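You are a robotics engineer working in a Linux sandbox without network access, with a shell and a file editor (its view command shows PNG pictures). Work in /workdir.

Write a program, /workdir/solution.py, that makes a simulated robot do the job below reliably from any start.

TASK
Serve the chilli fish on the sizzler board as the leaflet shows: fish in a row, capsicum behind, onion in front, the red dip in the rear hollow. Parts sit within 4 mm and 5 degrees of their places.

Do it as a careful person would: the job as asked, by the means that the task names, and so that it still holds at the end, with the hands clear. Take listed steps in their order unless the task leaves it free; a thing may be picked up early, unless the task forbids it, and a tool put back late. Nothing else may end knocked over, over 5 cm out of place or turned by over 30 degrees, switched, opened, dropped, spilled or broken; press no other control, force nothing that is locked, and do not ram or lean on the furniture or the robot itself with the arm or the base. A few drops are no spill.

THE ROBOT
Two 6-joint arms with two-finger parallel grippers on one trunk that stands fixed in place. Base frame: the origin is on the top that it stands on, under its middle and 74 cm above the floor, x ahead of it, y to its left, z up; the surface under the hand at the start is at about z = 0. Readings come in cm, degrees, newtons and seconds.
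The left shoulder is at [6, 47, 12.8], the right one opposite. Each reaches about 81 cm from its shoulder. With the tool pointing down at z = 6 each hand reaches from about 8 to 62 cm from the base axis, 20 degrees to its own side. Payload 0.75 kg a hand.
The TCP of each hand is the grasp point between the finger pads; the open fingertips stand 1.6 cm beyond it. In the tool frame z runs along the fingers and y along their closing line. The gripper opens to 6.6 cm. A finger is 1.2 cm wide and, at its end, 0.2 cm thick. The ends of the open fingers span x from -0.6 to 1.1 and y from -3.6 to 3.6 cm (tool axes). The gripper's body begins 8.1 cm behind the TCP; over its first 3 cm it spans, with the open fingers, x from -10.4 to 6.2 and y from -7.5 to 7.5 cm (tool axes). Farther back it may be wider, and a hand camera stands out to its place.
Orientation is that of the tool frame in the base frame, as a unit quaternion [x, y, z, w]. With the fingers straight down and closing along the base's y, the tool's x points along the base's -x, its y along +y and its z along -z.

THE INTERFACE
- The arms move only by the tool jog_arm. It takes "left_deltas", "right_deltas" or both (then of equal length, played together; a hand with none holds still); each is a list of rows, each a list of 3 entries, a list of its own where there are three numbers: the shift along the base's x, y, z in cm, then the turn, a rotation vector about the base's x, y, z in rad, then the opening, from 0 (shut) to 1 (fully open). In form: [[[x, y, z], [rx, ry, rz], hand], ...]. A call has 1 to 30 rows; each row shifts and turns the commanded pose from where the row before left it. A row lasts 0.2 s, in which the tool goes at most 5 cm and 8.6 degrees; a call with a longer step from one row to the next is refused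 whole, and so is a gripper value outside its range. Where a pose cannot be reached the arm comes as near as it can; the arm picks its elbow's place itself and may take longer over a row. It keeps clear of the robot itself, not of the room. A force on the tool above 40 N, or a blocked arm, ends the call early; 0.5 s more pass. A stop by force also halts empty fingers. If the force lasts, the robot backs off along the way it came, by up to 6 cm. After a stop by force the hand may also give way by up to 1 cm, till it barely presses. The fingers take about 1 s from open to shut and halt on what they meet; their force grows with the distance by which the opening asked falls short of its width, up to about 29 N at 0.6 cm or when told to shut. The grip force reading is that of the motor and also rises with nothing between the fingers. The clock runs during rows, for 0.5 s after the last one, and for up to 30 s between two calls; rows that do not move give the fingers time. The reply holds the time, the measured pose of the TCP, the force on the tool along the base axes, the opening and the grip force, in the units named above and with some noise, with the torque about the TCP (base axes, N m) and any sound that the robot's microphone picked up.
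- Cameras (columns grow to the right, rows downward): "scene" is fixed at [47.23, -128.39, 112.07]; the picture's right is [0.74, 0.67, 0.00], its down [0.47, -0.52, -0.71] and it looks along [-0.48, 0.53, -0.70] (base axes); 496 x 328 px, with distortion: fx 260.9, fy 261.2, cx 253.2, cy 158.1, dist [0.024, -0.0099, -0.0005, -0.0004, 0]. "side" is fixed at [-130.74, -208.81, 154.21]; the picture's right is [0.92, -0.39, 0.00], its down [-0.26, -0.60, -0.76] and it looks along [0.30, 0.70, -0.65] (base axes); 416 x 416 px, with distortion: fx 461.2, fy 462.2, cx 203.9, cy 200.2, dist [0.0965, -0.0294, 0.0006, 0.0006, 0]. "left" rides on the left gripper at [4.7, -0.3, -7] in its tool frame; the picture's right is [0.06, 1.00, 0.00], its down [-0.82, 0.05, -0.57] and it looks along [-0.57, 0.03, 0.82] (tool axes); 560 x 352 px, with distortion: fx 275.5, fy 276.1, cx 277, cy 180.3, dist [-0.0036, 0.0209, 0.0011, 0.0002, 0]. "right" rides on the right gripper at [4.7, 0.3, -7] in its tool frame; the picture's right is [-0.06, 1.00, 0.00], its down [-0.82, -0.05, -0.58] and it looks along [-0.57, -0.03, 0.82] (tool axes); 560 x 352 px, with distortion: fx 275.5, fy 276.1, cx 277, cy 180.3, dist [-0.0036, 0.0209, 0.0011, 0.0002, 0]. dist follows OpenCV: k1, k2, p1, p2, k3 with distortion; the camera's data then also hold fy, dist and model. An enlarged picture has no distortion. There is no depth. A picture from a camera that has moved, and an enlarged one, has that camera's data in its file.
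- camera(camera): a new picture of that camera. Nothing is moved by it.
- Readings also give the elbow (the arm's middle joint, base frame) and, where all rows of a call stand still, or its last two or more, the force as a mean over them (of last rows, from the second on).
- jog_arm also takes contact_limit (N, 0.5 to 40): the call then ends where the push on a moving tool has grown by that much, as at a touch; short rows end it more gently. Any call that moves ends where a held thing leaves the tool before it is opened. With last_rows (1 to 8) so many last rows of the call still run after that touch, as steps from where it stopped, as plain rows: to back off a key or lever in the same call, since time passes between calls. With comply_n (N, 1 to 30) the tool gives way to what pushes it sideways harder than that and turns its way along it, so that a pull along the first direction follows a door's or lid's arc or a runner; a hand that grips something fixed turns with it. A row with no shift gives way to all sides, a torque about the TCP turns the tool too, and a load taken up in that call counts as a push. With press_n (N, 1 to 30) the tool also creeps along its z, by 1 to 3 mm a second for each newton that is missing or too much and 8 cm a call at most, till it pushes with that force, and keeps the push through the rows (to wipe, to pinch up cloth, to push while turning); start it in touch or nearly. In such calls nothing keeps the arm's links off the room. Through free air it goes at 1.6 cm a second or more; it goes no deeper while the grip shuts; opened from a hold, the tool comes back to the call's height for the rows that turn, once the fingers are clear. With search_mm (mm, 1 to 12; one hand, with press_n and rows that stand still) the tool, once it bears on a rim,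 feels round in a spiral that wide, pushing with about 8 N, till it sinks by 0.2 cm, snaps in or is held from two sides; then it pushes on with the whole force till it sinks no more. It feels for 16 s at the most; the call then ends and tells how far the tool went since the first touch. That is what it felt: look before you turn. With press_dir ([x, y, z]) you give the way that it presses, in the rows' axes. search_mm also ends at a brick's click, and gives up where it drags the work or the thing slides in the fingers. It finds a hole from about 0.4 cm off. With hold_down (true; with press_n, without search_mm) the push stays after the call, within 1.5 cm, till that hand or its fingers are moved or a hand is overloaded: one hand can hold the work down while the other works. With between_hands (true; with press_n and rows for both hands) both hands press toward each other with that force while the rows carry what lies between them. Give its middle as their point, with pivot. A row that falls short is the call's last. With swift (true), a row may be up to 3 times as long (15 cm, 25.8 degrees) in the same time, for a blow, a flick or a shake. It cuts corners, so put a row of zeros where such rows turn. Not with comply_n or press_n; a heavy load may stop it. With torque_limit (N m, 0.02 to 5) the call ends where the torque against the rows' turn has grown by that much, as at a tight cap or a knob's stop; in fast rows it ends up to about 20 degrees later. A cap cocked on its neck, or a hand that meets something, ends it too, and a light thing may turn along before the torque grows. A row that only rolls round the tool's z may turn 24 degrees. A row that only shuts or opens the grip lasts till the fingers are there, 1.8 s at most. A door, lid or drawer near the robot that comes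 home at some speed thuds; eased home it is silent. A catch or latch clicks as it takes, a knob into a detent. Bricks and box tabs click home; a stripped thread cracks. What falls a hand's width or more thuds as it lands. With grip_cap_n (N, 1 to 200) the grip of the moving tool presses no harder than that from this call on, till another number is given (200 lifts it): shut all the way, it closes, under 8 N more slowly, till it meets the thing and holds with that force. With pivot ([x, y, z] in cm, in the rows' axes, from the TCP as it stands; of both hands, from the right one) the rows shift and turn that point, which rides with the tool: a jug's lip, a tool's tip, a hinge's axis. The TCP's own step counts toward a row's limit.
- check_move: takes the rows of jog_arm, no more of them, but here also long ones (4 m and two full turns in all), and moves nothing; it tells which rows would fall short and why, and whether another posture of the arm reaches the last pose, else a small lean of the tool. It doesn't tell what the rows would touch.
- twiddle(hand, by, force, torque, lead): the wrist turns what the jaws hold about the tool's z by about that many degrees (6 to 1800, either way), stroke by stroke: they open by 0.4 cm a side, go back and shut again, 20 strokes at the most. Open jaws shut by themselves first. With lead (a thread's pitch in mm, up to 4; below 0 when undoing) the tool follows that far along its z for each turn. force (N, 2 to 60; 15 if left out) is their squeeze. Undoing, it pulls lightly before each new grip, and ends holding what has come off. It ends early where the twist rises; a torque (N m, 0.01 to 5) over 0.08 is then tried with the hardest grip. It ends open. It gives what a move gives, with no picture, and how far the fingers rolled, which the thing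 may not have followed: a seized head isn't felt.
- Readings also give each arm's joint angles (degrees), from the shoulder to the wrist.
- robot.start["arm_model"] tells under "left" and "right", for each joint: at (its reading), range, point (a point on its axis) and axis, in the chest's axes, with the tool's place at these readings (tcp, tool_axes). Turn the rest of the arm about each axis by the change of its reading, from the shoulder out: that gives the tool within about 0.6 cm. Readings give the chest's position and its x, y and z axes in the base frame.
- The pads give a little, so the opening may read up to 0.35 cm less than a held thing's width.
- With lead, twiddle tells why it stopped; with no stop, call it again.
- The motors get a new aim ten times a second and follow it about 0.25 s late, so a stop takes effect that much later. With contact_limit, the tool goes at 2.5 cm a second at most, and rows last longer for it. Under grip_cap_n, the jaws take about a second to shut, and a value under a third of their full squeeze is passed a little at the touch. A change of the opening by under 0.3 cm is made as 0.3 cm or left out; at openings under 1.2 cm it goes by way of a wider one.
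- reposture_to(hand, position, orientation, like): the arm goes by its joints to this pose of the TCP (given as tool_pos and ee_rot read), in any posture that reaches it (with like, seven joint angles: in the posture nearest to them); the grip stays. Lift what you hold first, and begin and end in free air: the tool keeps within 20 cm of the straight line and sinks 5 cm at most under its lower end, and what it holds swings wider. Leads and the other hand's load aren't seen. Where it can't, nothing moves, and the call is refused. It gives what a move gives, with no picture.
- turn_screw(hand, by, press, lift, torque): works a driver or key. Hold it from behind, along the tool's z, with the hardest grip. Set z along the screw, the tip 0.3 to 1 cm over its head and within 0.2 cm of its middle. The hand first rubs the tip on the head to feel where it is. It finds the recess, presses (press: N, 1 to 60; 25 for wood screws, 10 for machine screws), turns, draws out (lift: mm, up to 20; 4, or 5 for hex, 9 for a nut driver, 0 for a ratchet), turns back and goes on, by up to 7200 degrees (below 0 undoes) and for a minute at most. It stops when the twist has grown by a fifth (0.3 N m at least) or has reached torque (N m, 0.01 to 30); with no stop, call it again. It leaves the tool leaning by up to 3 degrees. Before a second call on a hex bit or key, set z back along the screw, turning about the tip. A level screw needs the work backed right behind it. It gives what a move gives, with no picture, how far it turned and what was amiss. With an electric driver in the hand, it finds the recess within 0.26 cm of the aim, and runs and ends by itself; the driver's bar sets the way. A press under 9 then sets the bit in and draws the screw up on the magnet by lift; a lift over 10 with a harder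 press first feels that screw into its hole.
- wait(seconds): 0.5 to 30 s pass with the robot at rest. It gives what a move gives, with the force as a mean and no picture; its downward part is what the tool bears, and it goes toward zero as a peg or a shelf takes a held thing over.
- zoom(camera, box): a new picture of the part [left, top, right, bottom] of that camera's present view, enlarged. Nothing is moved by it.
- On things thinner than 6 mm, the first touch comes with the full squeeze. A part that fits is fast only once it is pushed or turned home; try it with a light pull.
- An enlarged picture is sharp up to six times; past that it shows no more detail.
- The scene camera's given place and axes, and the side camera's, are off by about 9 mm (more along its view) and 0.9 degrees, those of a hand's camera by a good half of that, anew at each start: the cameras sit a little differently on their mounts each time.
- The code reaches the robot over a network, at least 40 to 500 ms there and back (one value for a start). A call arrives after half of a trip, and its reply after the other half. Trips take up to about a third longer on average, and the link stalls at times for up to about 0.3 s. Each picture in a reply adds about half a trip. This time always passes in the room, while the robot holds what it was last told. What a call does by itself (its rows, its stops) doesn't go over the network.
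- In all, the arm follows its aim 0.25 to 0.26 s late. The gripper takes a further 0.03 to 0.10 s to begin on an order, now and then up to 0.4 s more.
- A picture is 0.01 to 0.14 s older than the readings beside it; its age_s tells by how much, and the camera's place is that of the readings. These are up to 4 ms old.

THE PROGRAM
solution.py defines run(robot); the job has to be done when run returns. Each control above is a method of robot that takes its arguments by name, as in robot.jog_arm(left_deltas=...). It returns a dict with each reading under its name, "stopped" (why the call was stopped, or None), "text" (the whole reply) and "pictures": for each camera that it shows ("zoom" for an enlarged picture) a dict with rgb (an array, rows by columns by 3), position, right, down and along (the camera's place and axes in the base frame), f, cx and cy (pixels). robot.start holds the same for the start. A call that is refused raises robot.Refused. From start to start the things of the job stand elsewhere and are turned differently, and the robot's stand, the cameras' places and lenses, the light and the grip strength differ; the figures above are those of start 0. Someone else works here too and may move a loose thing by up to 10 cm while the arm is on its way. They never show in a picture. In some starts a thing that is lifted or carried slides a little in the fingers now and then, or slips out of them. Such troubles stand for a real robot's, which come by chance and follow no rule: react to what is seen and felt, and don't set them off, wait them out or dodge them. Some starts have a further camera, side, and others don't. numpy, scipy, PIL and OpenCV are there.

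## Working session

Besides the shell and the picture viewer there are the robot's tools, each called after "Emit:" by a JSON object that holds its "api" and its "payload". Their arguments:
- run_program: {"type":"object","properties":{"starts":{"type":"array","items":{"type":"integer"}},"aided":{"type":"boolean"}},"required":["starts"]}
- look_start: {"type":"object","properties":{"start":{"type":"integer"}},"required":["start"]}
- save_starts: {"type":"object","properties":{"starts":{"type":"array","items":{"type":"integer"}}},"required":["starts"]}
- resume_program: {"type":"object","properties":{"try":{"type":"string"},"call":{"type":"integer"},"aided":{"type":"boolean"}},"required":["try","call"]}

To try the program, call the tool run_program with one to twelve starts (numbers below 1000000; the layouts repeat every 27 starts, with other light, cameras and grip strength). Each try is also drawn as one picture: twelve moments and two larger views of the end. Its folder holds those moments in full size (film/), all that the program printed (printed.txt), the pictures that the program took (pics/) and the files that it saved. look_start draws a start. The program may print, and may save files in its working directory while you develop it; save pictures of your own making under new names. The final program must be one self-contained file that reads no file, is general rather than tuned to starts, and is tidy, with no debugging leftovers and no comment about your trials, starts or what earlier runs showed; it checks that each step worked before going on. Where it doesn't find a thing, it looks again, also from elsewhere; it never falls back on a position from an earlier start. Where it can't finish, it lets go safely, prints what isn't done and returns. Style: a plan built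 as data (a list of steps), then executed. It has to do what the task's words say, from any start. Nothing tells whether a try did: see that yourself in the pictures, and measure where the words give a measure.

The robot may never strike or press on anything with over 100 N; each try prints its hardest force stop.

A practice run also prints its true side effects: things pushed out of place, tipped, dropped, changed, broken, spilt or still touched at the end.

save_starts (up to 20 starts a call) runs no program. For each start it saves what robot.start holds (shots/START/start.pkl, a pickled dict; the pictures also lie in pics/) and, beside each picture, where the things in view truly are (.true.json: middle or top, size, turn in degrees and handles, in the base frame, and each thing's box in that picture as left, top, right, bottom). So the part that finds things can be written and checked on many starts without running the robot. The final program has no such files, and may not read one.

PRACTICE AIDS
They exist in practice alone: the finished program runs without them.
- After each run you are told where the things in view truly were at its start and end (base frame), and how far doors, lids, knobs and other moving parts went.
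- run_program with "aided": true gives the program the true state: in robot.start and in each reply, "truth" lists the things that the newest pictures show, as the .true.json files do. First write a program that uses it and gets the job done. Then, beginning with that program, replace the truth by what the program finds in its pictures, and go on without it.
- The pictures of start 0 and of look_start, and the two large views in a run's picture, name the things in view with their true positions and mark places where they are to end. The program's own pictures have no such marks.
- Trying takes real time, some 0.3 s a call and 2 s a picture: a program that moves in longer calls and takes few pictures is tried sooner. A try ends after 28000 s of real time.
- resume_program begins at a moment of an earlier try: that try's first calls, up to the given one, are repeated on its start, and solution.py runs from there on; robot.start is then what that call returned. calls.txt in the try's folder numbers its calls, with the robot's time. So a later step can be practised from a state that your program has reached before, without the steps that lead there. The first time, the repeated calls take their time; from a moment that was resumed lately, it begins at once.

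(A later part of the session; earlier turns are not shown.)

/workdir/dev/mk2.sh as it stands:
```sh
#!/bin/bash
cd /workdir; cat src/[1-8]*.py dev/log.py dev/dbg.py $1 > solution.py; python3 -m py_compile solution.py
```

```bash
cd /workdir; sed -n 291,540p src/70_work.py; cat src/80_plan.py dev/log.py dev/dbg.py
```

```text
        relief = self.scene.relief(thing)
        room = room_for(kind, thing.frame, grip, relief)
        if room is None:
            raise Trouble("there is no room for the fingers at the %s" % kind.name)
        arm.set_gap(opening(grip, room))
        hand = place(thing.frame @ grip.tool, hand_cloud(opening(grip, room), grip.width))
        low = np.clip((relief.top(hand) + 0.1 - hand[:, 2]).max(), 0, kind.brush)
        high = max(kind.cloud[:, 2].max() + 0.5 - place(grip.tool, TIP)[2], 1.5)
        slide = slide_of(self.aim)
        for height, step in ((high, 1.5), (low + 0.35, 0.6)):
            arm.go(moved(thing.frame @ grip.tool, height * slide), step, 0.12, 2)
            view = self.home(arm, thing, 0.45)
        shape = kind.shape if kind.bears else Trace(kind.shape, view, thing.frame, self.scene.in_front(thing))
        self.aim = moved(thing.frame @ grip.tool, low * slide)
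        arm.go(self.aim, 0.3, 0.15, 4, press=kind.force + 3)
        note("  at", room, offset(arm.pose, self.aim), arm.force)  #DBG
        if arm.pose[2, 3] - self.aim[2, 3] > 0.3:
            raise Trouble("the fingers do not get down beside the %s" % kind.name)
        arm.set_gap(0, grip_cap_n=kind.force)
        note("  shut", arm.gap, grip.width, arm.reply[arm.side + "_finger_force"])  #DBG
        if not max(grip.width - 0.75, 0.2) < arm.gap < grip.width + 0.35:
            raise Trouble("the fingers did not close on the %s as they should" % kind.name)
        return Load(arm, thing, grip, shape)

    def nudge(self, load, frame):
        """Slides a thing to a pose without lifting it, so that what it bears stays in place."""
        arm, thing = load.arm, load.thing
        for _ in range(3):
            load.measure(arm.look())
            if apart(thing.frame, frame) < 0.06 and twist(thing.frame, frame) < 0.4:
                break
            shift = frame @ inverse(flat(*thing.frame[:2, 3], frame[2, 3], yaw_of(thing.frame)))
            note("  nudge", offset(arm.pose, shift @ arm.pose) * [1, 1, 1, 57, 57, 57], arm.force)  #DBG
            arm.go(shift @ arm.pose, 0.2, 0.06, 2)
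        self.withdraw(load, frame)

    def lift(self, load):
        self.load, arm = load, load.arm
        lever = np.linalg.norm(load.thing.kind.cloud - load.grip.pinch, axis=1).max()
        arm.go(arm.drawn_in(moved(arm.pose, (0.8 + 0.3 * lever) * UP)), 0.8)
        load.measure(arm.look())

    def aim_load(self, station):
        """Looks at the thing in hand and at where it is to go. Gives its setting."""
        load, frame, view = self.load, station.frame, self.load.arm.look()
        load.measure(view)
        if not close(load.origin, frame):
            self.align(view, station.bearer, place(frame, load.grip.pinch * [1, 1, 0]))
        note("  put", offset(load.arm.pose, load.setting(frame)[0]) * [1, 1, 1, 57, 57, 57], "%.2f" % load.setting(frame)[1])  #DBG
        return load.setting(frame)

    def put(self, station):
        """Sets down the thing in hand. It is let go high enough that the fingers do not drag what is under them."""
        arm, thing, grip, frame = self.load.arm, self.load.thing, self.load.grip, station.frame
        kind, self.aim = thing.kind, frame @ grip.tool
        self.travel(arm, self.load.setting(frame)[0])
        tool, touch = self.aim_load(station)
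        arm.go(arm.drawn_in(moved(tool, max(arm.pose[2, 3] - tool[2, 3], touch + 1) * UP)), 1.0, 0.15, 2)
        tool, touch = self.aim_load(station)
        arm.go(arm.drawn_in(moved(tool, (touch + 0.9) * UP)), 0.8, 0.1, 2)
        tool, touch = self.aim_load(station)
        hover = 0.4 if station.bearer.kind.name == "dish" else 0.7
        arm.go(arm.drawn_in(moved(tool, (touch + hover) * UP)), 0.3, 0.07, 3)
        hand = place(tool, hand_cloud(arm.gap + 1, arm.gap))
        drop = np.clip((self.scene.relief(thing).top(hand) + 0.45 - hand[:, 2]).max(), kind.drop, 0.25)
        for rub in kind.rubs:
            arm.follow(arm.way(moved(tool, frame[:3, :2] @ rub + drop * UP), 0.25)[1:], 3)
            note("  rub", offset(arm.pose, tool) * [1, 1, 1, 57, 57, 57], arm.force)  #DBG
        arm.go(moved(tool, drop * UP), 0.3, 0.15, 1)
        note("  set", offset(arm.pose, tool) * [1, 1, 1, 57, 57, 57], arm.force, "drop %.2f" % drop)  #DBG
        self.withdraw(self.load, frame)

    def withdraw(self, load, frame):
        """Opens the fingers as far as there is room, and lifts them off a thing that stands at a pose."""
        arm = load.arm
        room = room_for(load.thing.kind, frame, load.grip, self.scene.relief(load.thing)) or ROOMS[-1]
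        arm.set_gap(max(opening(load.grip, room), arm.gap + 0.6))
        self.release(load.thing, frame)
        arm.glide(moved(arm.pose, 2.8 * slide_of(arm.pose)), 0.6)

    def release(self, thing, frame):
        """Takes note that a thing has been let go at a pose."""
        if not thing.upright():
            spot, thing.kind = place(frame, thing.kind.middle), KINDS[thing.kind.name]
            frame = self.scene.standing(thing.kind, flat(*spot, yaw_of(frame)))
        thing.frame, self.load = frame, None

    def put_back(self):
        """Lowers the thing in hand to where it came from or, failing that, where it is. Gives its pose."""
        load, arm = self.load, self.load.arm
        with contextlib.suppress(Trouble):
            tool, touch = load.setting(load.origin)
            self.travel(arm, tool)
            arm.go(moved(tool, (touch / 2 + 0.2) * UP), 0.5, 0.3, 1)
            return load.origin
        frame = levelled(arm.pose @ load.hold, load.grip.pinch)
        frame[2, 3] = self.scene.relief(load.thing).top(place(frame, load.thing.kind.cloud)).max()
        if load.held():
            with contextlib.suppress(Trouble):
                arm.glide(moved(load.setting(frame)[0], 0.3 * UP), 0.5)
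        return frame

    def let_go(self):
        """After trouble: sets down what is still held, and lifts the hands clear."""
        if load := self.load:
            self.release(load.thing, self.put_back() if load.held() else load.origin)
            load.arm.set_gap(max(load.arm.gap + 0.6, load.grip.width + 0.5))
        for arm in self.arms:
            if arm.pose[2, 3] < 15:
                arm.set_gap(max(arm.grip * FULL_GAP, arm.gap + 0.6 * (arm.grip == 0)))
                arm.glide(moved(arm.pose, 5 * slide_of(arm.pose)), 1.0)

    # Serving.

    def places(self, step):
        """A step's place by its bearer as that stands, and by the board."""
        bearers = [self.scene.one(step.on).frame, self.scene.one("board").frame @ flat(*DISH_SEAT)]
        return [frame @ flat(*step.seat) for frame in bearers[:1 + (step.on == "dish")]]

    def goal(self, step):
        places = self.places(step)
        return Station(self.scene.one(step.on), shifted(places[0], offset(places[0], places[-1]) / 2), 0.0)

    def error(self, step, frame):
        """How far a pose is off a step's place, as a multiple of what the step allows."""
        twists = [twist(frame, goal) * (KINDS[step.what].turns == 1) for goal in self.places(step)]
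        return max(max(apart(frame, goal) for goal in self.places(step)) / step.shift, max(twists) / step.twist)

    def choose(self, step):
        """The thing for a step: the one at its place, or else one that has strayed, or the easiest to bring."""
        goal, things = self.goal(step), self.scene.all(step.what)
        loose = [thing for thing in things if thing not in self.served.values()]
        places = [self.goal(other).frame for other in self.plan if other.what == step.what and other is not step]
        spare = [thing for thing in loose if all(apart(thing.frame, frame) > 1.5 for frame in places)]
        if not spare:
            raise Trouble("no %s is to be seen" % step.what)
        near = min(spare, key=lambda thing: apart(thing.frame, goal.frame))
        if len(spare) == 1 or self.scene.bearer_of(near).kind.name == "dish":
            return near
        return min(spare, key=lambda thing: first_leg(self.scene, self.arms, thing, goal, self.mishaps).cost
                   + apart(thing.frame, goal.frame) / 50)

    def check_neighbours(self, view, thing):
        """Takes back the steps whose things, next to one just set down, look as if they had been pushed."""
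        for step, other in list(self.served.items()):
            if other is not thing and not other.kind.bears and other.outside(thing.frame[:3, 3]) < 5:
                near = self.scene.sight(other, view)
                if near.count > 25 and (near.share < 0.5 or self.error(step, near.frame) > 1.5):
                    note("UNSERVE", step.what, near.share, self.error(step, near.frame))  #DBG
                    del self.served[step]

    def move(self, thing, station):
        """Takes a thing one leg of the way to a station, or with none to a rest. Gives that leg."""
        leg = first_leg(self.scene, self.arms, thing, station, self.mishaps)
        if np.isinf(leg.cost):
            raise Trouble("there is no way to move the %s" % thing.kind.name)
        note("LEG", leg.arm.side, leg.grip.pinch, leg.grip.width, "tip %.2f lean %d" % (place(leg.grip.tool, TIP)[2], np.degrees(np.arcsin(leg.grip.tool[2, 0]))), "cost %.1f" % leg.cost, leg.start[:2, 3], "->", leg.end.frame[:3, 3], "%d" % yaw_of(leg.end.frame), "tilt %d" % tilt_of(leg.end.frame))  #DBG
        thing.frame = leg.start
        load = self.grasp(leg.arm, thing, leg.grip)
        if thing.kind.bears and close(leg.start, leg.end.frame):
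            self.nudge(load, leg.end.frame)
        else:
            self.lift(load)
            self.put(leg.end)
        return leg

    def make_way(self, step, thing):
        """Takes to a rest whatever has strayed onto the place where a step's thing is to go."""
        goal = self.goal(step)
        footprint = place(goal.frame, 0.9 * KINDS[step.what].cloud)

        def in_the_way(other):
            return self.scene.bearer_of(other) is goal.bearer and Relief([other.levels()]).top(footprint).any()

        for other in self.scene.things:
            if other is not thing and not other.kind.bears and in_the_way(other):
                self.inspect(other)
                if in_the_way(other):
                    note("IN THE WAY", other.kind.name)  #DBG
                    self.served = {done: served for done, served in self.served.items() if served is not other}
                    self.move(other, None)

    def serve(self, step):
        """Brings a thing to its place and checks it there. The more often it has been moved, the more is let pass."""
        thing = self.choose(step)
        for moves in itertools.count():
            limit = step.lenience if step in self.passed and not moves else np.interp(moves, (2, 6), (1, step.lenience))
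            view = self.inspect(thing, lambda frame: min(limit, 1.05) < self.error(step, frame) < limit + 0.5)
            note("CHECK", step.what, moves, "%.2f %.1f" % (apart(thing.frame, self.goal(step).frame), wrap(yaw_of(thing.frame) - yaw_of(self.goal(step).frame))), "t=%d" % max(arm.reply["t"] for arm in self.arms), verdict(step))  #DBG
            if thing.upright() and self.error(step, thing.frame) < limit:
                self.served[step] = thing
                self.passed.add(step)
                self.spent[step] = min(self.spent[step], PATIENCE - 6)
                if moves:
                    self.check_neighbours(view, thing)
                return
            self.spent[step] += 1
            if self.spent[step] > PATIENCE:
                raise Trouble("the %s cannot be brought to its place" % step.what)
            self.make_way(step, thing)
            leg = self.move(thing, self.goal(step))
            if thing.kind.bears and not close(leg.start, leg.end.frame):
                self.survey()
                thing = self.choose(step)

    def next_step(self, urgent):
        """The first step that is neither done nor given up; none if the first of all has been given up."""
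        steps = [step for step in urgent + self.plan if step not in self.served and self.spent[step] < PATIENCE]
        return steps[0] if steps and self.spent[self.plan[0]] < PATIENCE else None

    def go_through(self):
        """Does or checks each step of the plan in its order.

        After trouble it looks round and goes on from there, first of all with what may have been dropped.
        """
        self.served, unsure, urgent = {}, self.scene is None, []
        while step := self.next_step(urgent):
            try:
                if unsure:
                    self.let_go()
                    self.survey()
                else:
                    self.serve(step)
                    urgent = []
                unsure = False
            except Trouble as trouble:
                note("TROUBLE", step.what, trouble)  #DBG
                self.spent[step] += 3
                self.mishaps.append(self.aim)
                self.troubles[step], unsure = trouble, True
                urgent = [step] if self.load else urgent

    def work(self):
        """Goes through the plan till a whole round finds everything in its place."""
        spent = None
        while spent != self.spent:
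            spent = self.spent.copy()
            note("ROUND")  #DBG
            self.go_through()

    def leave(self):
        self.let_go()
        for arm in self.arms:
            self.park(arm)


# ------------------------------------------------------------------ the plan

# What goes on what, its seat there (x, y, z, yaw), how many cm and degrees it may be off, and by what factor
# these grow once it has been passed or moved often.
Step = collections.namedtuple("Step", "what on seat shift twist lenience")

PLAN = [
    Step("dish", "board", DISH_SEAT, 0.17, 0.9, 1.7),
    *(Step("fish", "dish", (4.1 * slot, 0, 0.5, 90), 0.275, 3.0, 1.25) for slot in range(-2, 3)),
    *(Step("capsicum", "dish", (x, 4.1, 0.5, 0), 0.275, 3.0, 1.25) for x in (-4.5, 4.5)),
    *(Step("onion", "dish", (x, -4.1, 0.5, 0), 0.275, 3.0, 1.25) for x in (-4.5, 4.5)),
    *(Step(dip, "board", HOLLOWS[dip], 0.23, 3.0, 1.3) for dip in ("soy dip", "chilli dip")),
    Step("spoon", "board", SPOON_SEAT, 0.25, 2.5, 1.25),
    Step("lime", "board", HOLLOWS["lime"], 0.19, 3.0, 1.45),
]


def run(robot):
    waiter = Waiter(robot, PLAN)
    for stage in (waiter.work, waiter.leave):
        try:
            stage()
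        except (Trouble, robot.Refused) as trouble:
            print("Cannot go on:", trouble)
    for step in PLAN:
        if step not in waiter.served:
            reason = waiter.troubles.get(step, "it was not reached")
            print("Not done: %s on the %s at (%.1f, %.1f): %s" % (step.what, step.on, *step.seat[:2], reason))
import pickle, time
class Logged:
    def __init__(s,robot):
        s._r=robot;s.start=robot.start;s.Refused=robot.Refused;s.log=[];s.tag=None
        s._add('start',{},robot.start)
    def _add(s,n,kw,o):
        c={k:v for k,v in o.items() if k!='pictures'}
        c['pictures']={k:{a:b for a,b in p.items() if a!='rgb'} for k,p in o.get('pictures',{}).items()}
        s.log.append(dict(call=n,kw=kw,out=c,tag=s.tag))
    def __getattr__(s,n):
        f=getattr(s._r,n)
        def g(**kw):
            o=f(**kw);s._add(n,kw,o);return o
        return g
    def dump(s):
        pickle.dump(s.log,open('log.pkl','wb'))
np.set_printoptions(precision=2,suppress=True,linewidth=200)
def note(*a):
    with open('notes.txt','a') as f: print(*[('%.2f'%x if isinstance(x,float) else x) for x in a],file=f)
def truly(view,thing,frame=None):
    """truth of the thing relative to the true board, against the belief relative to the believed board"""
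    r=view.arm.robot;T=r.log[-1]['out'].get('truth')
    if not T: return ''
    for t in T:
        if 'board' in t['name']: r.board=t
    frame=thing.frame if frame is None else frame;kind=thing.kind
    C=[t for t in T if kind.name in t['name']]
    if not C or not r.board: return ''
    B=W[0].scene.one('board').frame;M=B@inverse(flat(*r.board['centre'][:2],0,r.board['yaw']))
    c=place(frame,[0,0,kind.cloud[:,2].max()/2]);t=min(C,key=lambda t:np.linalg.norm(place(M,t['centre'])-c))
    return 'TRUE-est %s yaw %.1f tilt %s pic %d'%(place(M,t['centre'])-c,wrap(t['yaw']+yaw_of(M)-yaw_of(frame)),t['tilt'],len(r.log)-1)
W=[]
_init=Waiter.__init__
def _i(s,*a): W.append(s);_init(s,*a)
Waiter.__init__=_i
_run=run
def run(robot):
    robot=Logged(robot);robot.board=None
    for t in robot.start.get('truth',[]):
        if 'board' in t['name']: robot.board=t
    try: _run(robot)
    except Exception:
        import traceback;note('CRASH',traceback.format_exc());print('CRASH',traceback.format_exc()[-200:])
    finally: robot.dump()
FITS=[]
_fit=fit
def fit(shape,views,guess,sigma,reach=.5,others=(),pivot=(0,0,0)):
    r=_fit(shape,views,guess,sigma,reach,others,pivot)
    if len(views)==1:
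        v=views[0];FITS.append(dict(i=len(v.arm.robot.log)-1,kind=([k for k in KINDS if shape.colour in (KINDS[k].shape.colour,"grey" if k=="spoon" else 0) and (KINDS[k].shape is shape or isinstance(shape,Trace))]+['fish'])[0],trace=(shape.points,shape.normals) if isinstance(shape,Trace) else None,guess=guess,sigma=sigma,reach=reach,others=[np.float32(cv2.convexHull(np.float32(v.project(o)))) for o in others if v.local(o)[:,2].mean()>2],pivot=pivot,found=tuple(r),frame=v.frame,tool=v.tool,mount=v.arm.mount))
    return r
_dump=Logged.dump
def _d(s): _dump(s);pickle.dump(FITS,open('fits.pkl','wb'))
Logged.dump=_d
_go=Arm.go
def _g(s,goal,*a,**k):
    try: _go(s,goal,*a,**k)
    except Trouble:
        note('GO FAILED',len(s.robot.log),offset(s.pose,goal)*[1,1,1,57,57,57],goal[:3,3],s.force,s.strain(goal),np.degrees(s.reading));raise
Arm.go=_g
def _true(name,near=None):
    for e in reversed(W[0].arms[0].robot.log):
        C=[t for t in e['out'].get('truth') or [] if name in t['name'] and not(name=='spoon' and 0)]
        if near is not None: C=[t for t in C if np.hypot(*(np.array(t['centre'][:2])-near))<2]
        if C: return min(C,key=lambda t:0 if near is None else np.hypot(*(np.array(t['centre'][:2])-near)))
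        if near is not None and e['call']=='camera' and W[0].arms[0].robot.log[-1] is e and not FINAL: return None
FINAL=[]
def verdict(step):
    b=_true(step.on)
    if not b: return ''
    G=flat(*b['centre'][:2],b['foot_top_z'][0],b['yaw'])@flat(*step.seat);t=_true(step.what,G[:2,3])
    if not t: return 'far'
    d=place(inverse(flat(*G[:3,3],b['yaw'])),[*t['centre'][:2],t['foot_top_z'][0]])
    return '(%.1f %.1f %.1f|%d|%d)'%(*d,wrap(t['yaw']-yaw_of(G))*(KINDS[step.what].turns==1),t['tilt'])
_run2=run
def run(robot):
    _run2(robot);FINAL.append(1)
    s=' '.join(st.what[:2]+verdict(st) for st in PLAN);note('FINAL',s,'t=%d'%max(a.reply['t'] for a in W[0].arms),'spent',sum(W[0].spent.values()),'cpu %d'%time.process_time())
```

```bash
cd /workdir; dev/mk2.sh
```

```text
(no output)
```

Emit:
{"api": "run_program", "payload": {"starts": [83,90,84,86,87,92,93,96,98,100,101,104], "aided": true}}

```text
start 83: the program ran to its end; ended at 1625 s after 877 calls; force stops 0; side effects: none; picture: runs/024_start83/film.png
truly, at the start (base frame, cm): wooden sizzler board middle [35.6, 7.4, 1.0], turned -93.0 degrees; black sizzler dish middle [39.2, 48.6, 1.4], turned -3.0 degrees; glazed chilli fish piece middle [27.9, -22.9, 1.6], turned -8.0 degrees; glazed chilli fish piece middle [28.3, -29.3, 1.6], turned 17.0 degrees; glazed chilli fish piece middle [28.3, -35.9, 1.6], turned -18.0 degrees; glazed chilli fish piece middle [35.2, -22.9, 1.6], turned 12.0 degrees; glazed chilli fish piece middle [35.6, -29.4, 1.6], turned -3.0 degrees; capsicum chunk middle [41.9, -22.2, 1.3], turned -73.0 degrees; capsicum chunk middle [42.1, -28.7, 1.3], turned -98.0 degrees; red onion chunk middle [47.2, -25.6, 1.3], turned -106.0 degrees; red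 onion chunk middle [49.2, -30.6, 1.3], turned 2.0 degrees; glass of chilli dip middle [48.3, 36.6, 2.1], turned -93.0 degrees; glass of soy dip middle [39.3, 37.1, 2.1], turned -93.0 degrees; lime half middle [30.1, 37.6, 1.5], turned -93.0 degrees; black handled serving spoon middle [43.3, -37.5, 1.1], turned -178.0 degrees; white food tray middle [38.6, -29.8, 0.7], turned -88.0 degrees
truly, at the end (base frame, cm): wooden sizzler board middle [35.6, 7.4, 1.0], turned -93.0 degrees; black sizzler dish middle [38.4, 11.8, 2.4], turned -93.0 degrees; glazed chilli fish piece middle [38.6, 15.8, 3.1], turned -3.0 degrees; glazed chilli fish piece middle [38.2, 7.8, 3.1], turned -4.0 degrees; glazed chilli fish piece middle [37.9, 3.7, 3.1], turned -4.0 degrees; glazed chilli fish piece middle [38.8, 19.9, 3.1], turned -2.0 degrees; glazed chilli fish piece middle [38.3, 11.7, 3.1], turned -4.0 degrees; capsicum chunk middle [42.7, 15.9, 2.8], turned -93.0 degrees; capsicum chunk middle [42.2, 7.1, 2.8], turned -94.0 degrees; red onion chunk middle [34.7, 16.5, 2.8], turned -93.0 degrees; red onion chunk middle [34.1, 7.4, 2.8], turned -94.0 degrees; glass of chilli dip middle [41.6, -6.7, 3.1], turned 18.0 degrees; glass of soy dip middle [34.4, -6.5, 3.1], turned 51.0 degrees; lime half middle [27.8, -6.1, 2.5], turned -134.0 degrees; black handled serving spoon middle [28.1, 12.7, 2.1], turned -93.0 degrees; grey serving tray middle [39.0, 45.0, 0.7], turned -93.0 degrees

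start 90: the program ran to its end; ended at 2274 s after 1092 calls; force stops 0; side effects: none; picture: runs/024_start90/film.png
truly, at the start (base frame, cm): wooden sizzler board middle [35.2, 3.7, 1.0], turned -85.0 degrees; black sizzler dish middle [38.6, 45.0, 1.4], turned -11.0 degrees; glazed chilli fish piece middle [38.8, -37.2, 1.6], turned 37.0 degrees; glazed chilli fish piece middle [27.2, -29.7, 1.6], turned 15.0 degrees; glazed chilli fish piece middle [27.8, -21.0, 1.6], turned 15.0 degrees; glazed chilli fish piece middle [34.3, -23.5, 1.6], turned 10.0 degrees; glazed chilli fish piece middle [34.5, -30.0, 1.6], turned -5.0 degrees; capsicum chunk middle [42.3, -21.2, 1.3], turned 125.0 degrees; capsicum chunk middle [30.8, -36.4, 1.3], turned -91.0 degrees; red onion chunk middle [42.4, -29.9, 1.3], turned 134.0 degrees; red onion chunk middle [47.5, -29.5, 1.3], turned -100.0 degrees; glass of chilli dip middle [46.1, 31.8, 2.1], turned -101.0 degrees; glass of soy dip middle [37.2, 33.5, 2.1], turned -101.0 degrees; black handled serving spoon middle [47.7, -43.7, 0.7], turned 179.0 degrees; white food tray middle [37.5, -30.5, 0.7], turned -90.0 degrees; sizzler leaflet middle [62.2, 4.0, 13.3], turned -90.0 degrees
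truly, at the end (base frame, cm): wooden sizzler board middle [27.6, 23.5, 1.0], turned -84.0 degrees; black sizzler dish middle [29.8, 28.1, 2.4], turned -84.0 degrees; glazed chilli fish piece middle [30.2, 24.3, 3.1], turned 5.0 degrees; glazed chilli fish piece middle [29.7, 28.2, 3.1], turned 6.0 degrees; glazed chilli fish piece middle [30.6, 20.3, 3.1], turned 6.0 degrees; glazed chilli fish piece middle [28.8, 36.1, 3.1], turned 5.0 degrees; glazed chilli fish piece middle [29.3, 32.0, 3.1], turned 6.0 degrees; capsicum chunk middle [34.3, 24.2, 2.8], turned -85.0 degrees; red onion chunk middle [25.1, 32.0, 2.8], turned -84.0 degrees; red onion chunk middle [26.3, 23.4, 2.8], turned -84.0 degrees; glass of chilli dip middle [35.9, 10.3, 3.1], turned 66.0 degrees; glass of soy dip middle [28.9, 9.8, 3.1], turned 24.0 degrees; lime half middle [21.9, 9.0, 2.5], turned -140.0 degrees; black handled serving spoon middle [19.6, 27.5, 2.1], turned -84.0 degrees; yellow napkin middle [36.1, -56.0, 0.6], its own corners [[28.6, -55.8, 0.1], [18.4, -65.4, 0.2], [37.1, -49.8, 0.2], [55.5, -49.3, 0.9]], 54% lying open; grey serving tray middle [36.5, 54.9, 0.7], turned -96.0 degrees

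start 84: the program ran to its end; ended at 1926 s after 962 calls; force stops 0; side effects: none; picture: runs/024_start84/film.png
truly, at the start (base frame, cm): wooden sizzler board middle [36.2, 8.1, 1.0], turned -89.0 degrees; black sizzler dish middle [37.4, 48.6, 1.4], turned -4.0 degrees; glazed chilli fish piece middle [27.0, -18.3, 1.6], turned -10.0 degrees; glazed chilli fish piece middle [27.2, -24.7, 1.6], turned 15.0 degrees; glazed chilli fish piece middle [27.0, -31.3, 1.6], turned -20.0 degrees; glazed chilli fish piece middle [34.3, -16.8, 1.6], turned 33.0 degrees; glazed chilli fish piece middle [34.5, -25.0, 1.6], turned -5.0 degrees; capsicum chunk middle [41.0, -18.0, 1.3], turned -75.0 degrees; capsicum chunk middle [42.3, -27.2, 1.3], turned -147.0 degrees; red onion chunk middle [50.0, -17.6, 1.3], turned -81.0 degrees; red onion chunk middle [48.8, -25.0, 1.3], turned 90.0 degrees; glass of chilli dip middle [46.4, 36.5, 2.1], turned -94.0 degrees; glass of soy dip middle [37.4, 37.1, 2.1], turned -94.0 degrees; lime half middle [28.2, 37.7, 1.5], turned -94.0 degrees; black handled serving spoon middle [42.0, -33.3, 1.1], turned -180.0 degrees; white food tray middle [37.5, -25.5, 0.7], turned -90.0 degrees
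truly, at the end (base frame, cm): wooden sizzler board middle [36.5, 8.0, 1.0], turned -89.0 degrees; black sizzler dish middle [39.2, 12.4, 2.4], turned -89.0 degrees; glazed chilli fish piece middle [38.8, 20.5, 3.1], turned 2.0 degrees; glazed chilli fish piece middle [39.3, 8.2, 3.1], turned 1.0 degrees; glazed chilli fish piece middle [39.4, 4.4, 3.1], turned 0.0 degrees; glazed chilli fish piece middle [39.0, 16.5, 3.1], turned 2.0 degrees; glazed chilli fish piece middle [39.1, 12.4, 3.1], turned 1.0 degrees; capsicum chunk middle [43.2, 8.0, 2.8], turned -91.0 degrees; red onion chunk middle [35.1, 8.1, 2.8], turned -90.0 degrees; glass of chilli dip middle [43.6, -5.7, 3.1], turned 51.0 degrees; glass of soy dip middle [36.6, -5.9, 3.1], turned -11.0 degrees; lime half middle [29.6, -6.0, 2.5], turned 46.0 degrees; black handled serving spoon middle [28.5, 12.9, 2.1], turned -89.0 degrees; grey serving tray middle [37.2, 45.0, 0.7], turned -94.0 degrees; yellow napkin middle [36.1, -51.0, 0.6], its own corners [[28.7, -50.8, 0.1], [18.4, -60.4, 0.2], [37.1, -44.7, 0.2], [55.5, -44.3, 0.9]], 54% lying open; white food tray middle [37.5, -25.5, 0.7], turned -90.0 degrees

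start 86: the program ran to its end; ended at 1684 s after 925 calls; force stops 0; side effects: none; picture: runs/024_start86/film.png
truly, at the start (base frame, cm): wooden sizzler board middle [36.1, 8.1, 1.0], turned -87.0 degrees; black sizzler dish middle [38.2, 49.4, 1.4], turned -10.0 degrees; glazed chilli fish piece middle [28.4, -21.1, 1.6], turned -11.0 degrees; glazed chilli fish piece middle [28.5, -27.5, 1.6], turned 14.0 degrees; glazed chilli fish piece middle [28.2, -34.1, 1.6], turned -21.0 degrees; glazed chilli fish piece middle [35.7, -21.4, 1.6], turned 9.0 degrees; glazed chilli fish piece middle [35.8, -27.9, 1.6], turned -6.0 degrees; capsicum chunk middle [42.4, -21.0, 1.3], turned -76.0 degrees; capsicum chunk middle [42.3, -27.5, 1.3], turned -101.0 degrees; red onion chunk middle [48.9, -21.1, 1.3], turned -76.0 degrees; red onion chunk middle [48.8, -27.6, 1.3], turned -101.0 degrees; glass of chilli dip middle [45.9, 36.5, 2.1], turned -100.0 degrees; glass of soy dip middle [37.1, 38.0, 2.1], turned -100.0 degrees; lime half middle [27.9, 39.6, 1.5], turned -100.0 degrees; black handled serving spoon middle [43.2, -36.3, 1.1], turned 179.0 degrees; white food tray middle [38.8, -28.5, 0.7], turned -91.0 degrees
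truly, at the end (base frame, cm): wooden sizzler board middle [36.2, 8.1, 1.0], turned -87.0 degrees; black sizzler dish middle [38.5, 12.7, 2.4], turned -86.0 degrees; glazed chilli fish piece middle [38.3, 16.9, 3.1], turned 3.0 degrees; glazed chilli fish piece middle [38.6, 8.7, 3.1], turned 1.0 degrees; glazed chilli fish piece middle [39.0, 4.6, 3.1], turned 2.0 degrees; glazed chilli fish piece middle [38.0, 20.9, 3.1], turned 3.0 degrees; glazed chilli fish piece middle [38.5, 12.8, 3.1], turned 2.0 degrees; capsicum chunk middle [42.6, 8.6, 2.8], turned -86.0 degrees; red onion chunk middle [34.6, 8.2, 2.8], turned -87.0 degrees; glass of chilli dip middle [43.9, -5.2, 3.1], turned 36.0 degrees; glass of soy dip middle [37.0, -5.6, 3.1], turned -7.0 degrees; lime half middle [30.0, -6.0, 2.5], turned 45.0 degrees; black handled serving spoon middle [28.1, 12.5, 2.1], turned -87.0 degrees; grey serving tray middle [37.6, 45.9, 0.7], turned -100.0 degrees; yellow napkin middle [36.1, -51.0, 0.6], its own corners [[28.7, -50.8, 0.1], [18.4, -60.4, 0.2], [37.1, -44.7, 0.2], [55.5, -44.3, 0.9]], 54% lying open; white food tray middle [38.7, -28.2, 0.7], turned -90.0 degrees

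start 87: the program ran to its end; ended at 1618 s after 861 calls; force stops 0; side effects: none; picture: runs/024_start87/film.png
truly, at the start (base frame, cm): wooden sizzler board middle [31.6, -1.9, 1.0], turned -94.0 degrees; black sizzler dish middle [33.0, 36.9, 1.4], turned 1.0 degrees; glazed chilli fish piece middle [22.9, -30.6, 1.6], turned -9.0 degrees; glazed chilli fish piece middle [23.2, -37.0, 1.6], turned 16.0 degrees; glazed chilli fish piece middle [23.2, -43.6, 1.6], turned -19.0 degrees; glazed chilli fish piece middle [30.2, -30.6, 1.6], turned 11.0 degrees; glazed chilli fish piece middle [30.5, -37.1, 1.6], turned -4.0 degrees; capsicum chunk middle [36.9, -30.0, 1.3], turned -74.0 degrees; capsicum chunk middle [38.2, -36.5, 1.3], turned -168.0 degrees; red onion chunk middle [42.8, -29.3, 1.3], turned -122.0 degrees; red onion chunk middle [43.5, -36.3, 1.3], turned -99.0 degrees; glass of chilli dip middle [42.9, 25.5, 2.1], turned -89.0 degrees; glass of soy dip middle [33.9, 25.4, 2.1], turned -89.0 degrees; lime half middle [24.6, 25.3, 1.5], turned -89.0 degrees; black handled serving spoon middle [38.2, -45.3, 1.1], turned -179.0 degrees; white food tray middle [33.6, -37.6, 0.7], turned -89.0 degrees
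truly, at the end (base frame, cm): wooden sizzler board middle [31.6, -1.9, 1.0], turned -94.0 degrees; black sizzler dish middle [34.5, 2.4, 2.4], turned -93.0 degrees; glazed chilli fish piece middle [34.7, 6.4, 3.1], turned -4.0 degrees; glazed chilli fish piece middle [34.2, -1.8, 3.1], turned -5.0 degrees; glazed chilli fish piece middle [33.9, -5.8, 3.1], turned -4.0 degrees; glazed chilli fish piece middle [35.0, 10.4, 3.1], turned -3.0 degrees; glazed chilli fish piece middle [34.6, 2.4, 3.1], turned -4.0 degrees; capsicum chunk middle [38.6, 6.6, 2.8], turned -94.0 degrees; capsicum chunk middle [38.3, -2.4, 2.8], turned -93.0 degrees; red onion chunk middle [30.5, 7.0, 2.8], turned -94.0 degrees; red onion chunk middle [30.2, -1.8, 2.8], turned -94.0 degrees; glass of chilli dip middle [37.4, -16.4, 3.1], turned -158.0 degrees; glass of soy dip middle [30.5, -15.6, 3.1], turned 176.0 degrees; lime half middle [23.5, -15.3, 2.5], turned 21.0 degrees; black handled serving spoon middle [24.0, 3.2, 2.1], turned -94.0 degrees; white food tray middle [33.5, -37.6, 0.7], turned -89.0 degrees

start 92: the program ran to its end; ended at 1687 s after 931 calls; force stops 0; side effects: none; picture: runs/024_start92/film.png
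truly, at the start (base frame, cm): wooden sizzler board middle [35.4, 7.9, 1.0], turned -96.0 degrees; black sizzler dish middle [36.5, 48.3, 1.4], turned 7.0 degrees; glazed chilli fish piece middle [31.4, -17.1, 1.6], turned -167.0 degrees; glazed chilli fish piece middle [27.2, -24.7, 1.6], turned 15.0 degrees; glazed chilli fish piece middle [27.0, -31.3, 1.6], turned -20.0 degrees; glazed chilli fish piece middle [38.7, -16.4, 1.6], turned 127.0 degrees; glazed chilli fish piece middle [34.7, -26.6, 1.6], turned 94.0 degrees; capsicum chunk middle [45.0, -39.1, 0.9], turned -163.0 degrees; capsicum chunk middle [41.0, -24.5, 1.3], turned -100.0 degrees; red onion chunk middle [47.5, -18.0, 1.3], turned -75.0 degrees; red onion chunk middle [47.5, -24.5, 1.3], turned -100.0 degrees; glass of chilli dip middle [47.7, 38.2, 2.1], turned -83.0 degrees; glass of soy dip middle [38.8, 37.0, 2.1], turned -83.0 degrees; lime half middle [29.5, 35.9, 1.5], turned -83.0 degrees; black handled serving spoon middle [42.0, -33.3, 1.1], turned -180.0 degrees; white food tray middle [37.5, -25.5, 0.7], turned -90.0 degrees
truly, at the end (base frame, cm): wooden sizzler board middle [35.5, 7.9, 1.0], turned -96.0 degrees; black sizzler dish middle [38.6, 12.0, 2.4], turned -96.0 degrees; glazed chilli fish piece middle [39.4, 20.2, 3.1], turned -8.0 degrees; glazed chilli fish piece middle [39.1, 15.9, 3.1], turned -7.0 degrees; glazed chilli fish piece middle [38.1, 8.1, 3.1], turned -6.0 degrees; glazed chilli fish piece middle [37.8, 4.0, 3.1], turned -7.0 degrees; glazed chilli fish piece middle [38.5, 12.0, 3.1], turned -5.0 degrees; capsicum chunk middle [42.1, 7.1, 2.8], turned -96.0 degrees; red onion chunk middle [34.0, 8.0, 2.8], turned -97.0 degrees; glass of chilli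 dip middle [40.8, -6.6, 3.1], turned -150.0 degrees; glass of soy dip middle [33.9, -5.9, 3.1], turned 15.0 degrees; lime half middle [26.9, -5.2, 2.5], turned 63.0 degrees; black handled serving spoon middle [28.2, 13.4, 2.1], turned -97.0 degrees; grey serving tray middle [37.0, 44.8, 0.7], turned -83.0 degrees; yellow napkin middle [36.1, -51.0, 0.6], its own corners [[28.6, -50.8, 0.1], [18.4, -60.4, 0.2], [37.1, -44.8, 0.2], [55.5, -44.3, 0.9]], 54% lying open; white food tray middle [37.5, -25.8, 0.7], turned -90.0 degrees

start 93: the program ran to its end; ended at 1902 s after 994 calls; force stops 0; side effects: none; picture: runs/024_start93/film.png
truly, at the start (base frame, cm): wooden sizzler board middle [35.8, 9.0, 1.0], turned -87.0 degrees; black sizzler dish middle [39.7, 49.1, 1.4], turned -4.0 degrees; glazed chilli fish piece middle [26.6, -19.4, 1.6], turned -11.0 degrees; glazed chilli fish piece middle [26.8, -25.9, 1.6], turned 14.0 degrees; glazed chilli fish piece middle [26.8, -36.1, 1.6], turned 143.0 degrees; glazed chilli fish piece middle [33.9, -19.7, 1.6], turned 9.0 degrees; glazed chilli fish piece middle [34.1, -26.2, 1.6], turned -6.0 degrees; capsicum chunk middle [40.6, -19.3, 1.3], turned -76.0 degrees; capsicum chunk middle [40.6, -25.8, 1.3], turned -101.0 degrees; red onion chunk middle [49.7, -19.4, 1.3], turned -9.0 degrees; red onion chunk middle [46.5, -29.1, 1.3], turned 54.0 degrees; glass of chilli dip middle [48.6, 36.9, 2.1], turned -94.0 degrees; glass of soy dip middle [39.7, 37.5, 2.1], turned -94.0 degrees; lime half middle [30.4, 38.2, 1.5], turned -94.0 degrees; black handled serving spoon middle [41.5, -34.6, 1.1], turned 179.0 degrees; white food tray middle [37.1, -26.8, 0.7], turned -91.0 degrees
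truly, at the end (base frame, cm): wooden sizzler board middle [36.3, 9.0, 1.0], turned -87.0 degrees; black sizzler dish middle [38.8, 13.6, 2.4], turned -87.0 degrees; glazed chilli fish piece middle [38.6, 17.7, 3.1], turned 3.0 degrees; glazed chilli fish piece middle [38.8, 9.5, 3.1], turned 1.0 degrees; glazed chilli fish piece middle [39.0, 5.3, 3.1], turned 2.0 degrees; glazed chilli fish piece middle [38.2, 21.8, 3.1], turned 2.0 degrees; glazed chilli fish piece middle [38.6, 13.5, 3.1], turned 3.0 degrees; capsicum chunk middle [42.7, 18.3, 2.8], turned -86.0 degrees; capsicum chunk middle [42.9, 9.2, 2.8], turned -88.0 degrees; red onion chunk middle [34.5, 17.9, 2.8], turned -87.0 degrees; red onion chunk middle [34.9, 9.0, 2.8], turned -88.0 degrees; glass of chilli dip middle [43.7, -4.5, 3.1], turned 20.0 degrees; glass of soy dip middle [36.6, -4.9, 3.1], turned 23.0 degrees; lime half middle [29.8, -5.0, 2.5], turned 58.0 degrees; black handled serving spoon middle [28.5, 13.5, 2.1], turned -88.0 degrees; yellow napkin middle [36.1, -51.0, 0.6], its own corners [[28.6, -50.8, 0.1], [18.4, -60.4, 0.2], [37.1, -44.8, 0.2], [55.5, -44.3, 0.9]], 54% lying open

start 96: the program ran to its end; ended at 1516 s after 892 calls; force stops 0; side effects: none; picture: runs/024_start96/film.png
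truly, at the start (base frame, cm): wooden sizzler board middle [35.6, 13.5, 1.0], turned -91.0 degrees; black sizzler dish middle [38.2, 54.9, 1.4], turned -3.0 degrees; glazed chilli fish piece middle [27.2, -16.0, 1.6], turned -12.0 degrees; glazed chilli fish piece middle [27.2, -22.4, 1.6], turned 13.0 degrees; glazed chilli fish piece middle [26.9, -29.0, 1.6], turned -22.0 degrees; glazed chilli fish piece middle [34.5, -16.4, 1.6], turned 8.0 degrees; glazed chilli fish piece middle [35.6, -22.2, 1.6], turned -106.0 degrees; capsicum chunk middle [40.2, -13.5, 1.3], turned -108.0 degrees; capsicum chunk middle [41.0, -22.6, 1.3], turned -102.0 degrees; red onion chunk middle [47.7, -16.3, 1.3], turned -77.0 degrees; red onion chunk middle [47.5, -22.8, 1.3], turned -102.0 degrees; glass of chilli dip middle [47.4, 42.9, 2.1], turned -93.0 degrees; glass of soy dip middle [38.4, 43.4, 2.1], turned -93.0 degrees; lime half middle [29.1, 43.8, 1.5], turned -93.0 degrees; black handled serving spoon middle [41.8, -31.4, 1.1], turned 178.0 degrees; white food tray middle [37.5, -23.5, 0.7], turned -92.0 degrees
truly, at the end (base frame, cm): wooden sizzler board middle [35.6, 13.5, 1.0], turned -91.0 degrees; black sizzler dish middle [38.5, 18.0, 2.5], turned -92.0 degrees; glazed chilli fish piece middle [38.5, 18.0, 3.2], turned -2.0 degrees; glazed chilli fish piece middle [38.1, 9.8, 3.2], turned -2.0 degrees; glazed chilli fish piece middle [38.7, 22.1, 3.2], turned -2.0 degrees; glazed chilli fish piece middle [38.4, 13.9, 3.2], turned -2.0 degrees; capsicum chunk middle [42.6, 22.2, 2.8], turned -93.0 degrees; capsicum chunk middle [42.4, 13.3, 2.8], turned -92.0 degrees; red onion chunk middle [34.5, 22.6, 2.8], turned -92.0 degrees; red onion chunk middle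 [34.2, 13.7, 2.8], turned -91.0 degrees; glass of chilli dip middle [42.2, -0.3, 3.1], turned 57.0 degrees; glass of soy dip middle [35.2, -0.3, 3.1], turned -12.0 degrees; lime half middle [28.4, -0.1, 2.5], turned 83.0 degrees; black handled serving spoon middle [27.8, 18.5, 2.1], turned -91.0 degrees; yellow napkin middle [36.1, -46.0, 0.6], its own corners [[28.6, -45.8, 0.1], [18.4, -55.4, 0.2], [37.1, -39.8, 0.2], [55.5, -39.3, 0.9]], 54% lying open; grey serving tray middle [38.0, 51.3, 0.7], turned -93.0 degrees

start 98: the program ran to its end; ended at 1750 s after 922 calls; force stops 0; side effects: none; picture: runs/024_start98/film.png
truly, at the start (base frame, cm): wooden sizzler board middle [35.3, 8.0, 1.0], turned -82.0 degrees; black sizzler dish middle [37.2, 48.5, 1.4], turned 6.0 degrees; glazed chilli fish piece middle [27.5, -20.8, 1.6], turned -7.0 degrees; glazed chilli fish piece middle [28.0, -27.2, 1.6], turned 18.0 degrees; glazed chilli fish piece middle [28.5, -36.5, 1.6], turned -72.0 degrees; glazed chilli fish piece middle [34.3, -18.7, 1.6], turned 114.0 degrees; glazed chilli fish piece middle [35.4, -27.1, 1.6], turned -2.0 degrees; capsicum chunk middle [41.4, -17.1, 1.3], turned -1.0 degrees; capsicum chunk middle [41.8, -26.3, 1.3], turned -97.0 degrees; red onion chunk middle [47.4, -17.5, 1.3], turned -74.0 degrees; red onion chunk middle [48.3, -26.0, 1.3], turned -97.0 degrees; glass of chilli dip middle [48.2, 38.2, 2.1], turned -84.0 degrees; glass of soy dip middle [39.3, 37.1, 2.1], turned -84.0 degrees; lime half middle [30.0, 36.1, 1.5], turned -84.0 degrees; black handled serving spoon middle [43.3, -35.0, 1.1], turned -177.0 degrees; white food tray middle [38.4, -27.5, 0.7], turned -87.0 degrees
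truly, at the end (base frame, cm): wooden sizzler board middle [35.5, 8.0, 1.0], turned -83.0 degrees; black sizzler dish middle [37.3, 12.7, 2.4], turned -83.0 degrees; glazed chilli fish piece middle [36.3, 20.8, 3.1], turned 7.0 degrees; glazed chilli fish piece middle [37.3, 12.8, 3.1], turned 6.0 degrees; glazed chilli fish piece middle [38.3, 4.6, 3.1], turned 5.0 degrees; glazed chilli fish piece middle [37.8, 8.7, 3.1], turned 7.0 degrees; glazed chilli fish piece middle [36.7, 16.8, 3.1], turned 7.0 degrees; capsicum chunk middle [42.0, 8.9, 2.8], turned -83.0 degrees; red onion chunk middle [34.1, 7.7, 2.8], turned -82.0 degrees; glass of chilli dip middle [44.1, -4.7, 3.1], turned 44.0 degrees; glass of soy dip middle [37.0, -5.6, 3.1], turned 17.0 degrees; lime half middle [30.2, -6.5, 2.5], turned 50.0 degrees; black handled serving spoon middle [27.2, 11.8, 2.1], turned -83.0 degrees; grey serving tray middle [37.6, 44.9, 0.7], turned -84.0 degrees; yellow napkin middle [36.1, -51.0, 0.6], its own corners [[28.7, -50.8, 0.1], [18.4, -60.4, 0.2], [37.1, -44.7, 0.2], [55.5, -44.3, 0.9]], 54% lying open; white food tray middle [38.4, -27.5, 0.7], turned -87.0 degrees

start 100: the program ran to its end; ended at 2155 s after 1193 calls; force stops 0; side effects: none; picture: runs/024_start100/film.png
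truly, at the start (base frame, cm): wooden sizzler board middle [34.8, 3.5, 1.0], turned -88.0 degrees; black sizzler dish middle [37.5, 40.1, 1.4], turned 0.0 degrees; glazed chilli fish piece middle [26.8, -20.6, 1.6], turned -54.0 degrees; glazed chilli fish piece middle [41.5, -22.9, 1.6], turned -63.0 degrees; glazed chilli fish piece middle [26.9, -35.4, 1.6], turned -19.0 degrees; glazed chilli fish piece middle [49.8, -29.7, 1.6], turned 107.0 degrees; glazed chilli fish piece middle [33.8, -30.4, 1.6], turned -31.0 degrees; capsicum chunk middle [36.2, -44.2, 0.9], turned 0.0 degrees; capsicum chunk middle [28.1, -44.2, 0.9], turned -7.0 degrees; red onion chunk middle [48.1, -20.6, 1.3], turned 41.0 degrees; red onion chunk middle [40.3, -29.5, 1.3], turned -168.0 degrees; glass of chilli dip middle [47.3, 28.6, 2.1], turned -90.0 degrees; glass of soy dip middle [38.3, 28.6, 2.1], turned -90.0 degrees; lime half middle [29.0, 28.6, 1.5], turned -90.0 degrees; black handled serving spoon middle [42.0, -37.2, 1.1], turned -179.0 degrees; white food tray middle [37.4, -29.5, 0.7], turned -89.0 degrees
truly, at the end (base frame, cm): wooden sizzler board middle [34.8, 3.5, 1.0], turned -88.0 degrees; black sizzler dish middle [37.3, 8.2, 2.4], turned -88.0 degrees; glazed chilli fish piece middle [37.5, -0.1, 3.1], turned 3.0 degrees; glazed chilli fish piece middle [37.0, 16.3, 3.1], turned 1.0 degrees; glazed chilli fish piece middle [37.0, 12.2, 3.1], turned 2.0 degrees; glazed chilli fish piece middle [37.2, 8.2, 3.1], turned 0.0 degrees; glazed chilli fish piece middle [37.5, 3.8, 3.1], turned 1.0 degrees; capsicum chunk middle [41.0, 12.8, 2.8], turned -88.0 degrees; capsicum chunk middle [41.6, 3.7, 2.8], turned -89.0 degrees; red onion chunk middle [33.3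, 3.5, 2.8], turned -88.0 degrees; red onion chunk middle [33.0, 12.4, 2.8], turned -88.0 degrees; glass of chilli dip middle [42.2, -10.2, 3.1], turned 72.0 degrees; glass of soy dip middle [35.0, -10.4, 3.1], turned 29.0 degrees; lime half middle [28.2, -10.7, 2.5], turned 23.0 degrees; black handled serving spoon middle [26.7, 8.0, 2.1], turned -87.0 degrees; grey serving tray middle [37.5, 36.5, 0.7], turned -90.0 degrees

start 101: the program ran to its end; ended at 1388 s after 690 calls; force stops 0; side effects: none; picture: runs/024_start101/film.png
truly, at the start (base frame, cm): wooden sizzler board middle [29.3, -0.5, 1.0], turned -91.0 degrees; black sizzler dish middle [32.0, 35.8, 1.4], turned 2.0 degrees; glazed chilli fish piece middle [22.3, -32.4, 1.6], turned -12.0 degrees; glazed chilli fish piece middle [22.2, -38.8, 1.6], turned 13.0 degrees; glazed chilli fish piece middle [21.8, -45.3, 1.6], turned -22.0 degrees; glazed chilli fish piece middle [29.7, -34.0, 1.6], turned -170.0 degrees; glazed chilli fish piece middle [29.5, -39.4, 1.6], turned -7.0 degrees; capsicum chunk middle [36.3, -32.6, 1.3], turned -77.0 degrees; capsicum chunk middle [36.0, -39.1, 1.3], turned -102.0 degrees; red onion chunk middle [43.3, -31.6, 1.3], turned -160.0 degrees; red onion chunk middle [43.4, -41.2, 1.3], turned -74.0 degrees; glass of chilli dip middle [42.2, 24.6, 2.1], turned -88.0 degrees; glass of soy dip middle [33.2, 24.3, 2.1], turned -88.0 degrees; lime half middle [23.9, 24.0, 1.5], turned -88.0 degrees; black handled serving spoon middle [36.7, -48.0, 1.1], turned 178.0 degrees; white food tray middle [32.5, -40.0, 0.7], turned -92.0 degrees
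truly, at the end (base frame, cm): wooden sizzler board middle [29.3, -0.5, 1.0], turned -91.0 degrees; black sizzler dish middle [32.0, 3.9, 2.4], turned -90.0 degrees; glazed chilli fish piece middle [32.1, 4.2, 3.1], turned -3.0 degrees; glazed chilli fish piece middle [31.9, -0.1, 3.1], turned 0.0 degrees; glazed chilli fish piece middle [31.9, -4.1, 3.1], turned 1.0 degrees; glazed chilli fish piece middle [32.1, 12.0, 3.1], turned -2.0 degrees; glazed chilli fish piece middle [32.2, 8.0, 3.1], turned -1.0 degrees; capsicum chunk middle [36.0, 8.4, 2.8], turned -91.0 degrees; capsicum chunk middle [36.2, -0.6, 2.8], turned -91.0 degrees; red onion chunk middle [27.9, -0.5, 2.8], turned -91.0 degrees; red onion chunk middle [28.2, 8.4, 2.8], turned -91.0 degrees; glass of chilli dip middle [36.0, -14.3, 3.1], turned -177.0 degrees; glass of soy dip middle [28.9, -14.4, 3.1], turned 7.0 degrees; lime half middle [21.9, -14.2, 2.5], turned -19.0 degrees; black handled serving spoon middle [21.7, 4.5, 2.1], turned -92.0 degrees; white food tray middle [32.5, -40.0, 0.7], turned -92.0 degrees

start 104: the program ran to its end; ended at 1450 s after 817 calls; force stops 0; side effects: none; picture: runs/024_start104/film.png
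truly, at the start (base frame, cm): wooden sizzler board middle [35.0, 3.7, 1.0], turned -95.0 degrees; black sizzler dish middle [38.2, 42.6, 1.4], turned 2.0 degrees; glazed chilli fish piece middle [27.0, -23.3, 1.6], turned -10.0 degrees; glazed chilli fish piece middle [27.2, -29.7, 1.6], turned 15.0 degrees; glazed chilli fish piece middle [26.9, -40.0, 1.6], turned -174.0 degrees; glazed chilli fish piece middle [34.5, -22.8, 1.6], turned 126.0 degrees; glazed chilli fish piece middle [36.9, -29.6, 1.6], turned 156.0 degrees; capsicum chunk middle [41.0, -23.0, 1.3], turned -75.0 degrees; capsicum chunk middle [49.2, -33.1, 1.3], turned 82.0 degrees; red onion chunk middle [49.8, -21.0, 1.3], turned 158.0 degrees; red onion chunk middle [46.4, -26.9, 1.3], turned -94.0 degrees; glass of chilli dip middle [48.3, 31.4, 2.1], turned -88.0 degrees; glass of soy dip middle [39.3, 31.1, 2.1], turned -88.0 degrees; lime half middle [30.0, 30.8, 1.5], turned -88.0 degrees; black handled serving spoon middle [42.0, -38.3, 1.1], turned -180.0 degrees; white food tray middle [37.5, -30.5, 0.7], turned -90.0 degrees
truly, at the end (base frame, cm): wooden sizzler board middle [35.0, 3.7, 1.0], turned -95.0 degrees; black sizzler dish middle [38.1, 7.8, 2.4], turned -94.0 degrees; glazed chilli fish piece middle [38.7, 16.2, 3.1], turned -4.0 degrees; glazed chilli fish piece middle [37.9, 7.9, 3.1], turned -5.0 degrees; glazed chilli fish piece middle [37.7, 3.7, 3.1], turned -6.0 degrees; glazed chilli fish piece middle [38.2, 12.1, 3.1], turned -5.0 degrees; glazed chilli fish piece middle [37.3, -0.2, 3.1], turned -6.0 degrees; capsicum chunk middle [42.6, 12.1, 2.8], turned -95.0 degrees; capsicum chunk middle [41.7, 3.0, 2.8], turned -95.0 degrees; red onion chunk middle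 [33.5, 3.8, 2.8], turned -95.0 degrees; red onion chunk middle [34.4, 12.8, 2.8], turned -95.0 degrees; glass of chilli dip middle [40.6, -10.7, 3.1], turned -140.0 degrees; glass of soy dip middle [33.8, -10.1, 3.1], turned 67.0 degrees; lime half middle [27.0, -9.5, 2.5], turned -34.0 degrees; black handled serving spoon middle [27.6, 8.9, 2.1], turned -95.0 degrees; grey serving tray middle [38.3, 39.0, 0.7], turned -88.0 degrees
```

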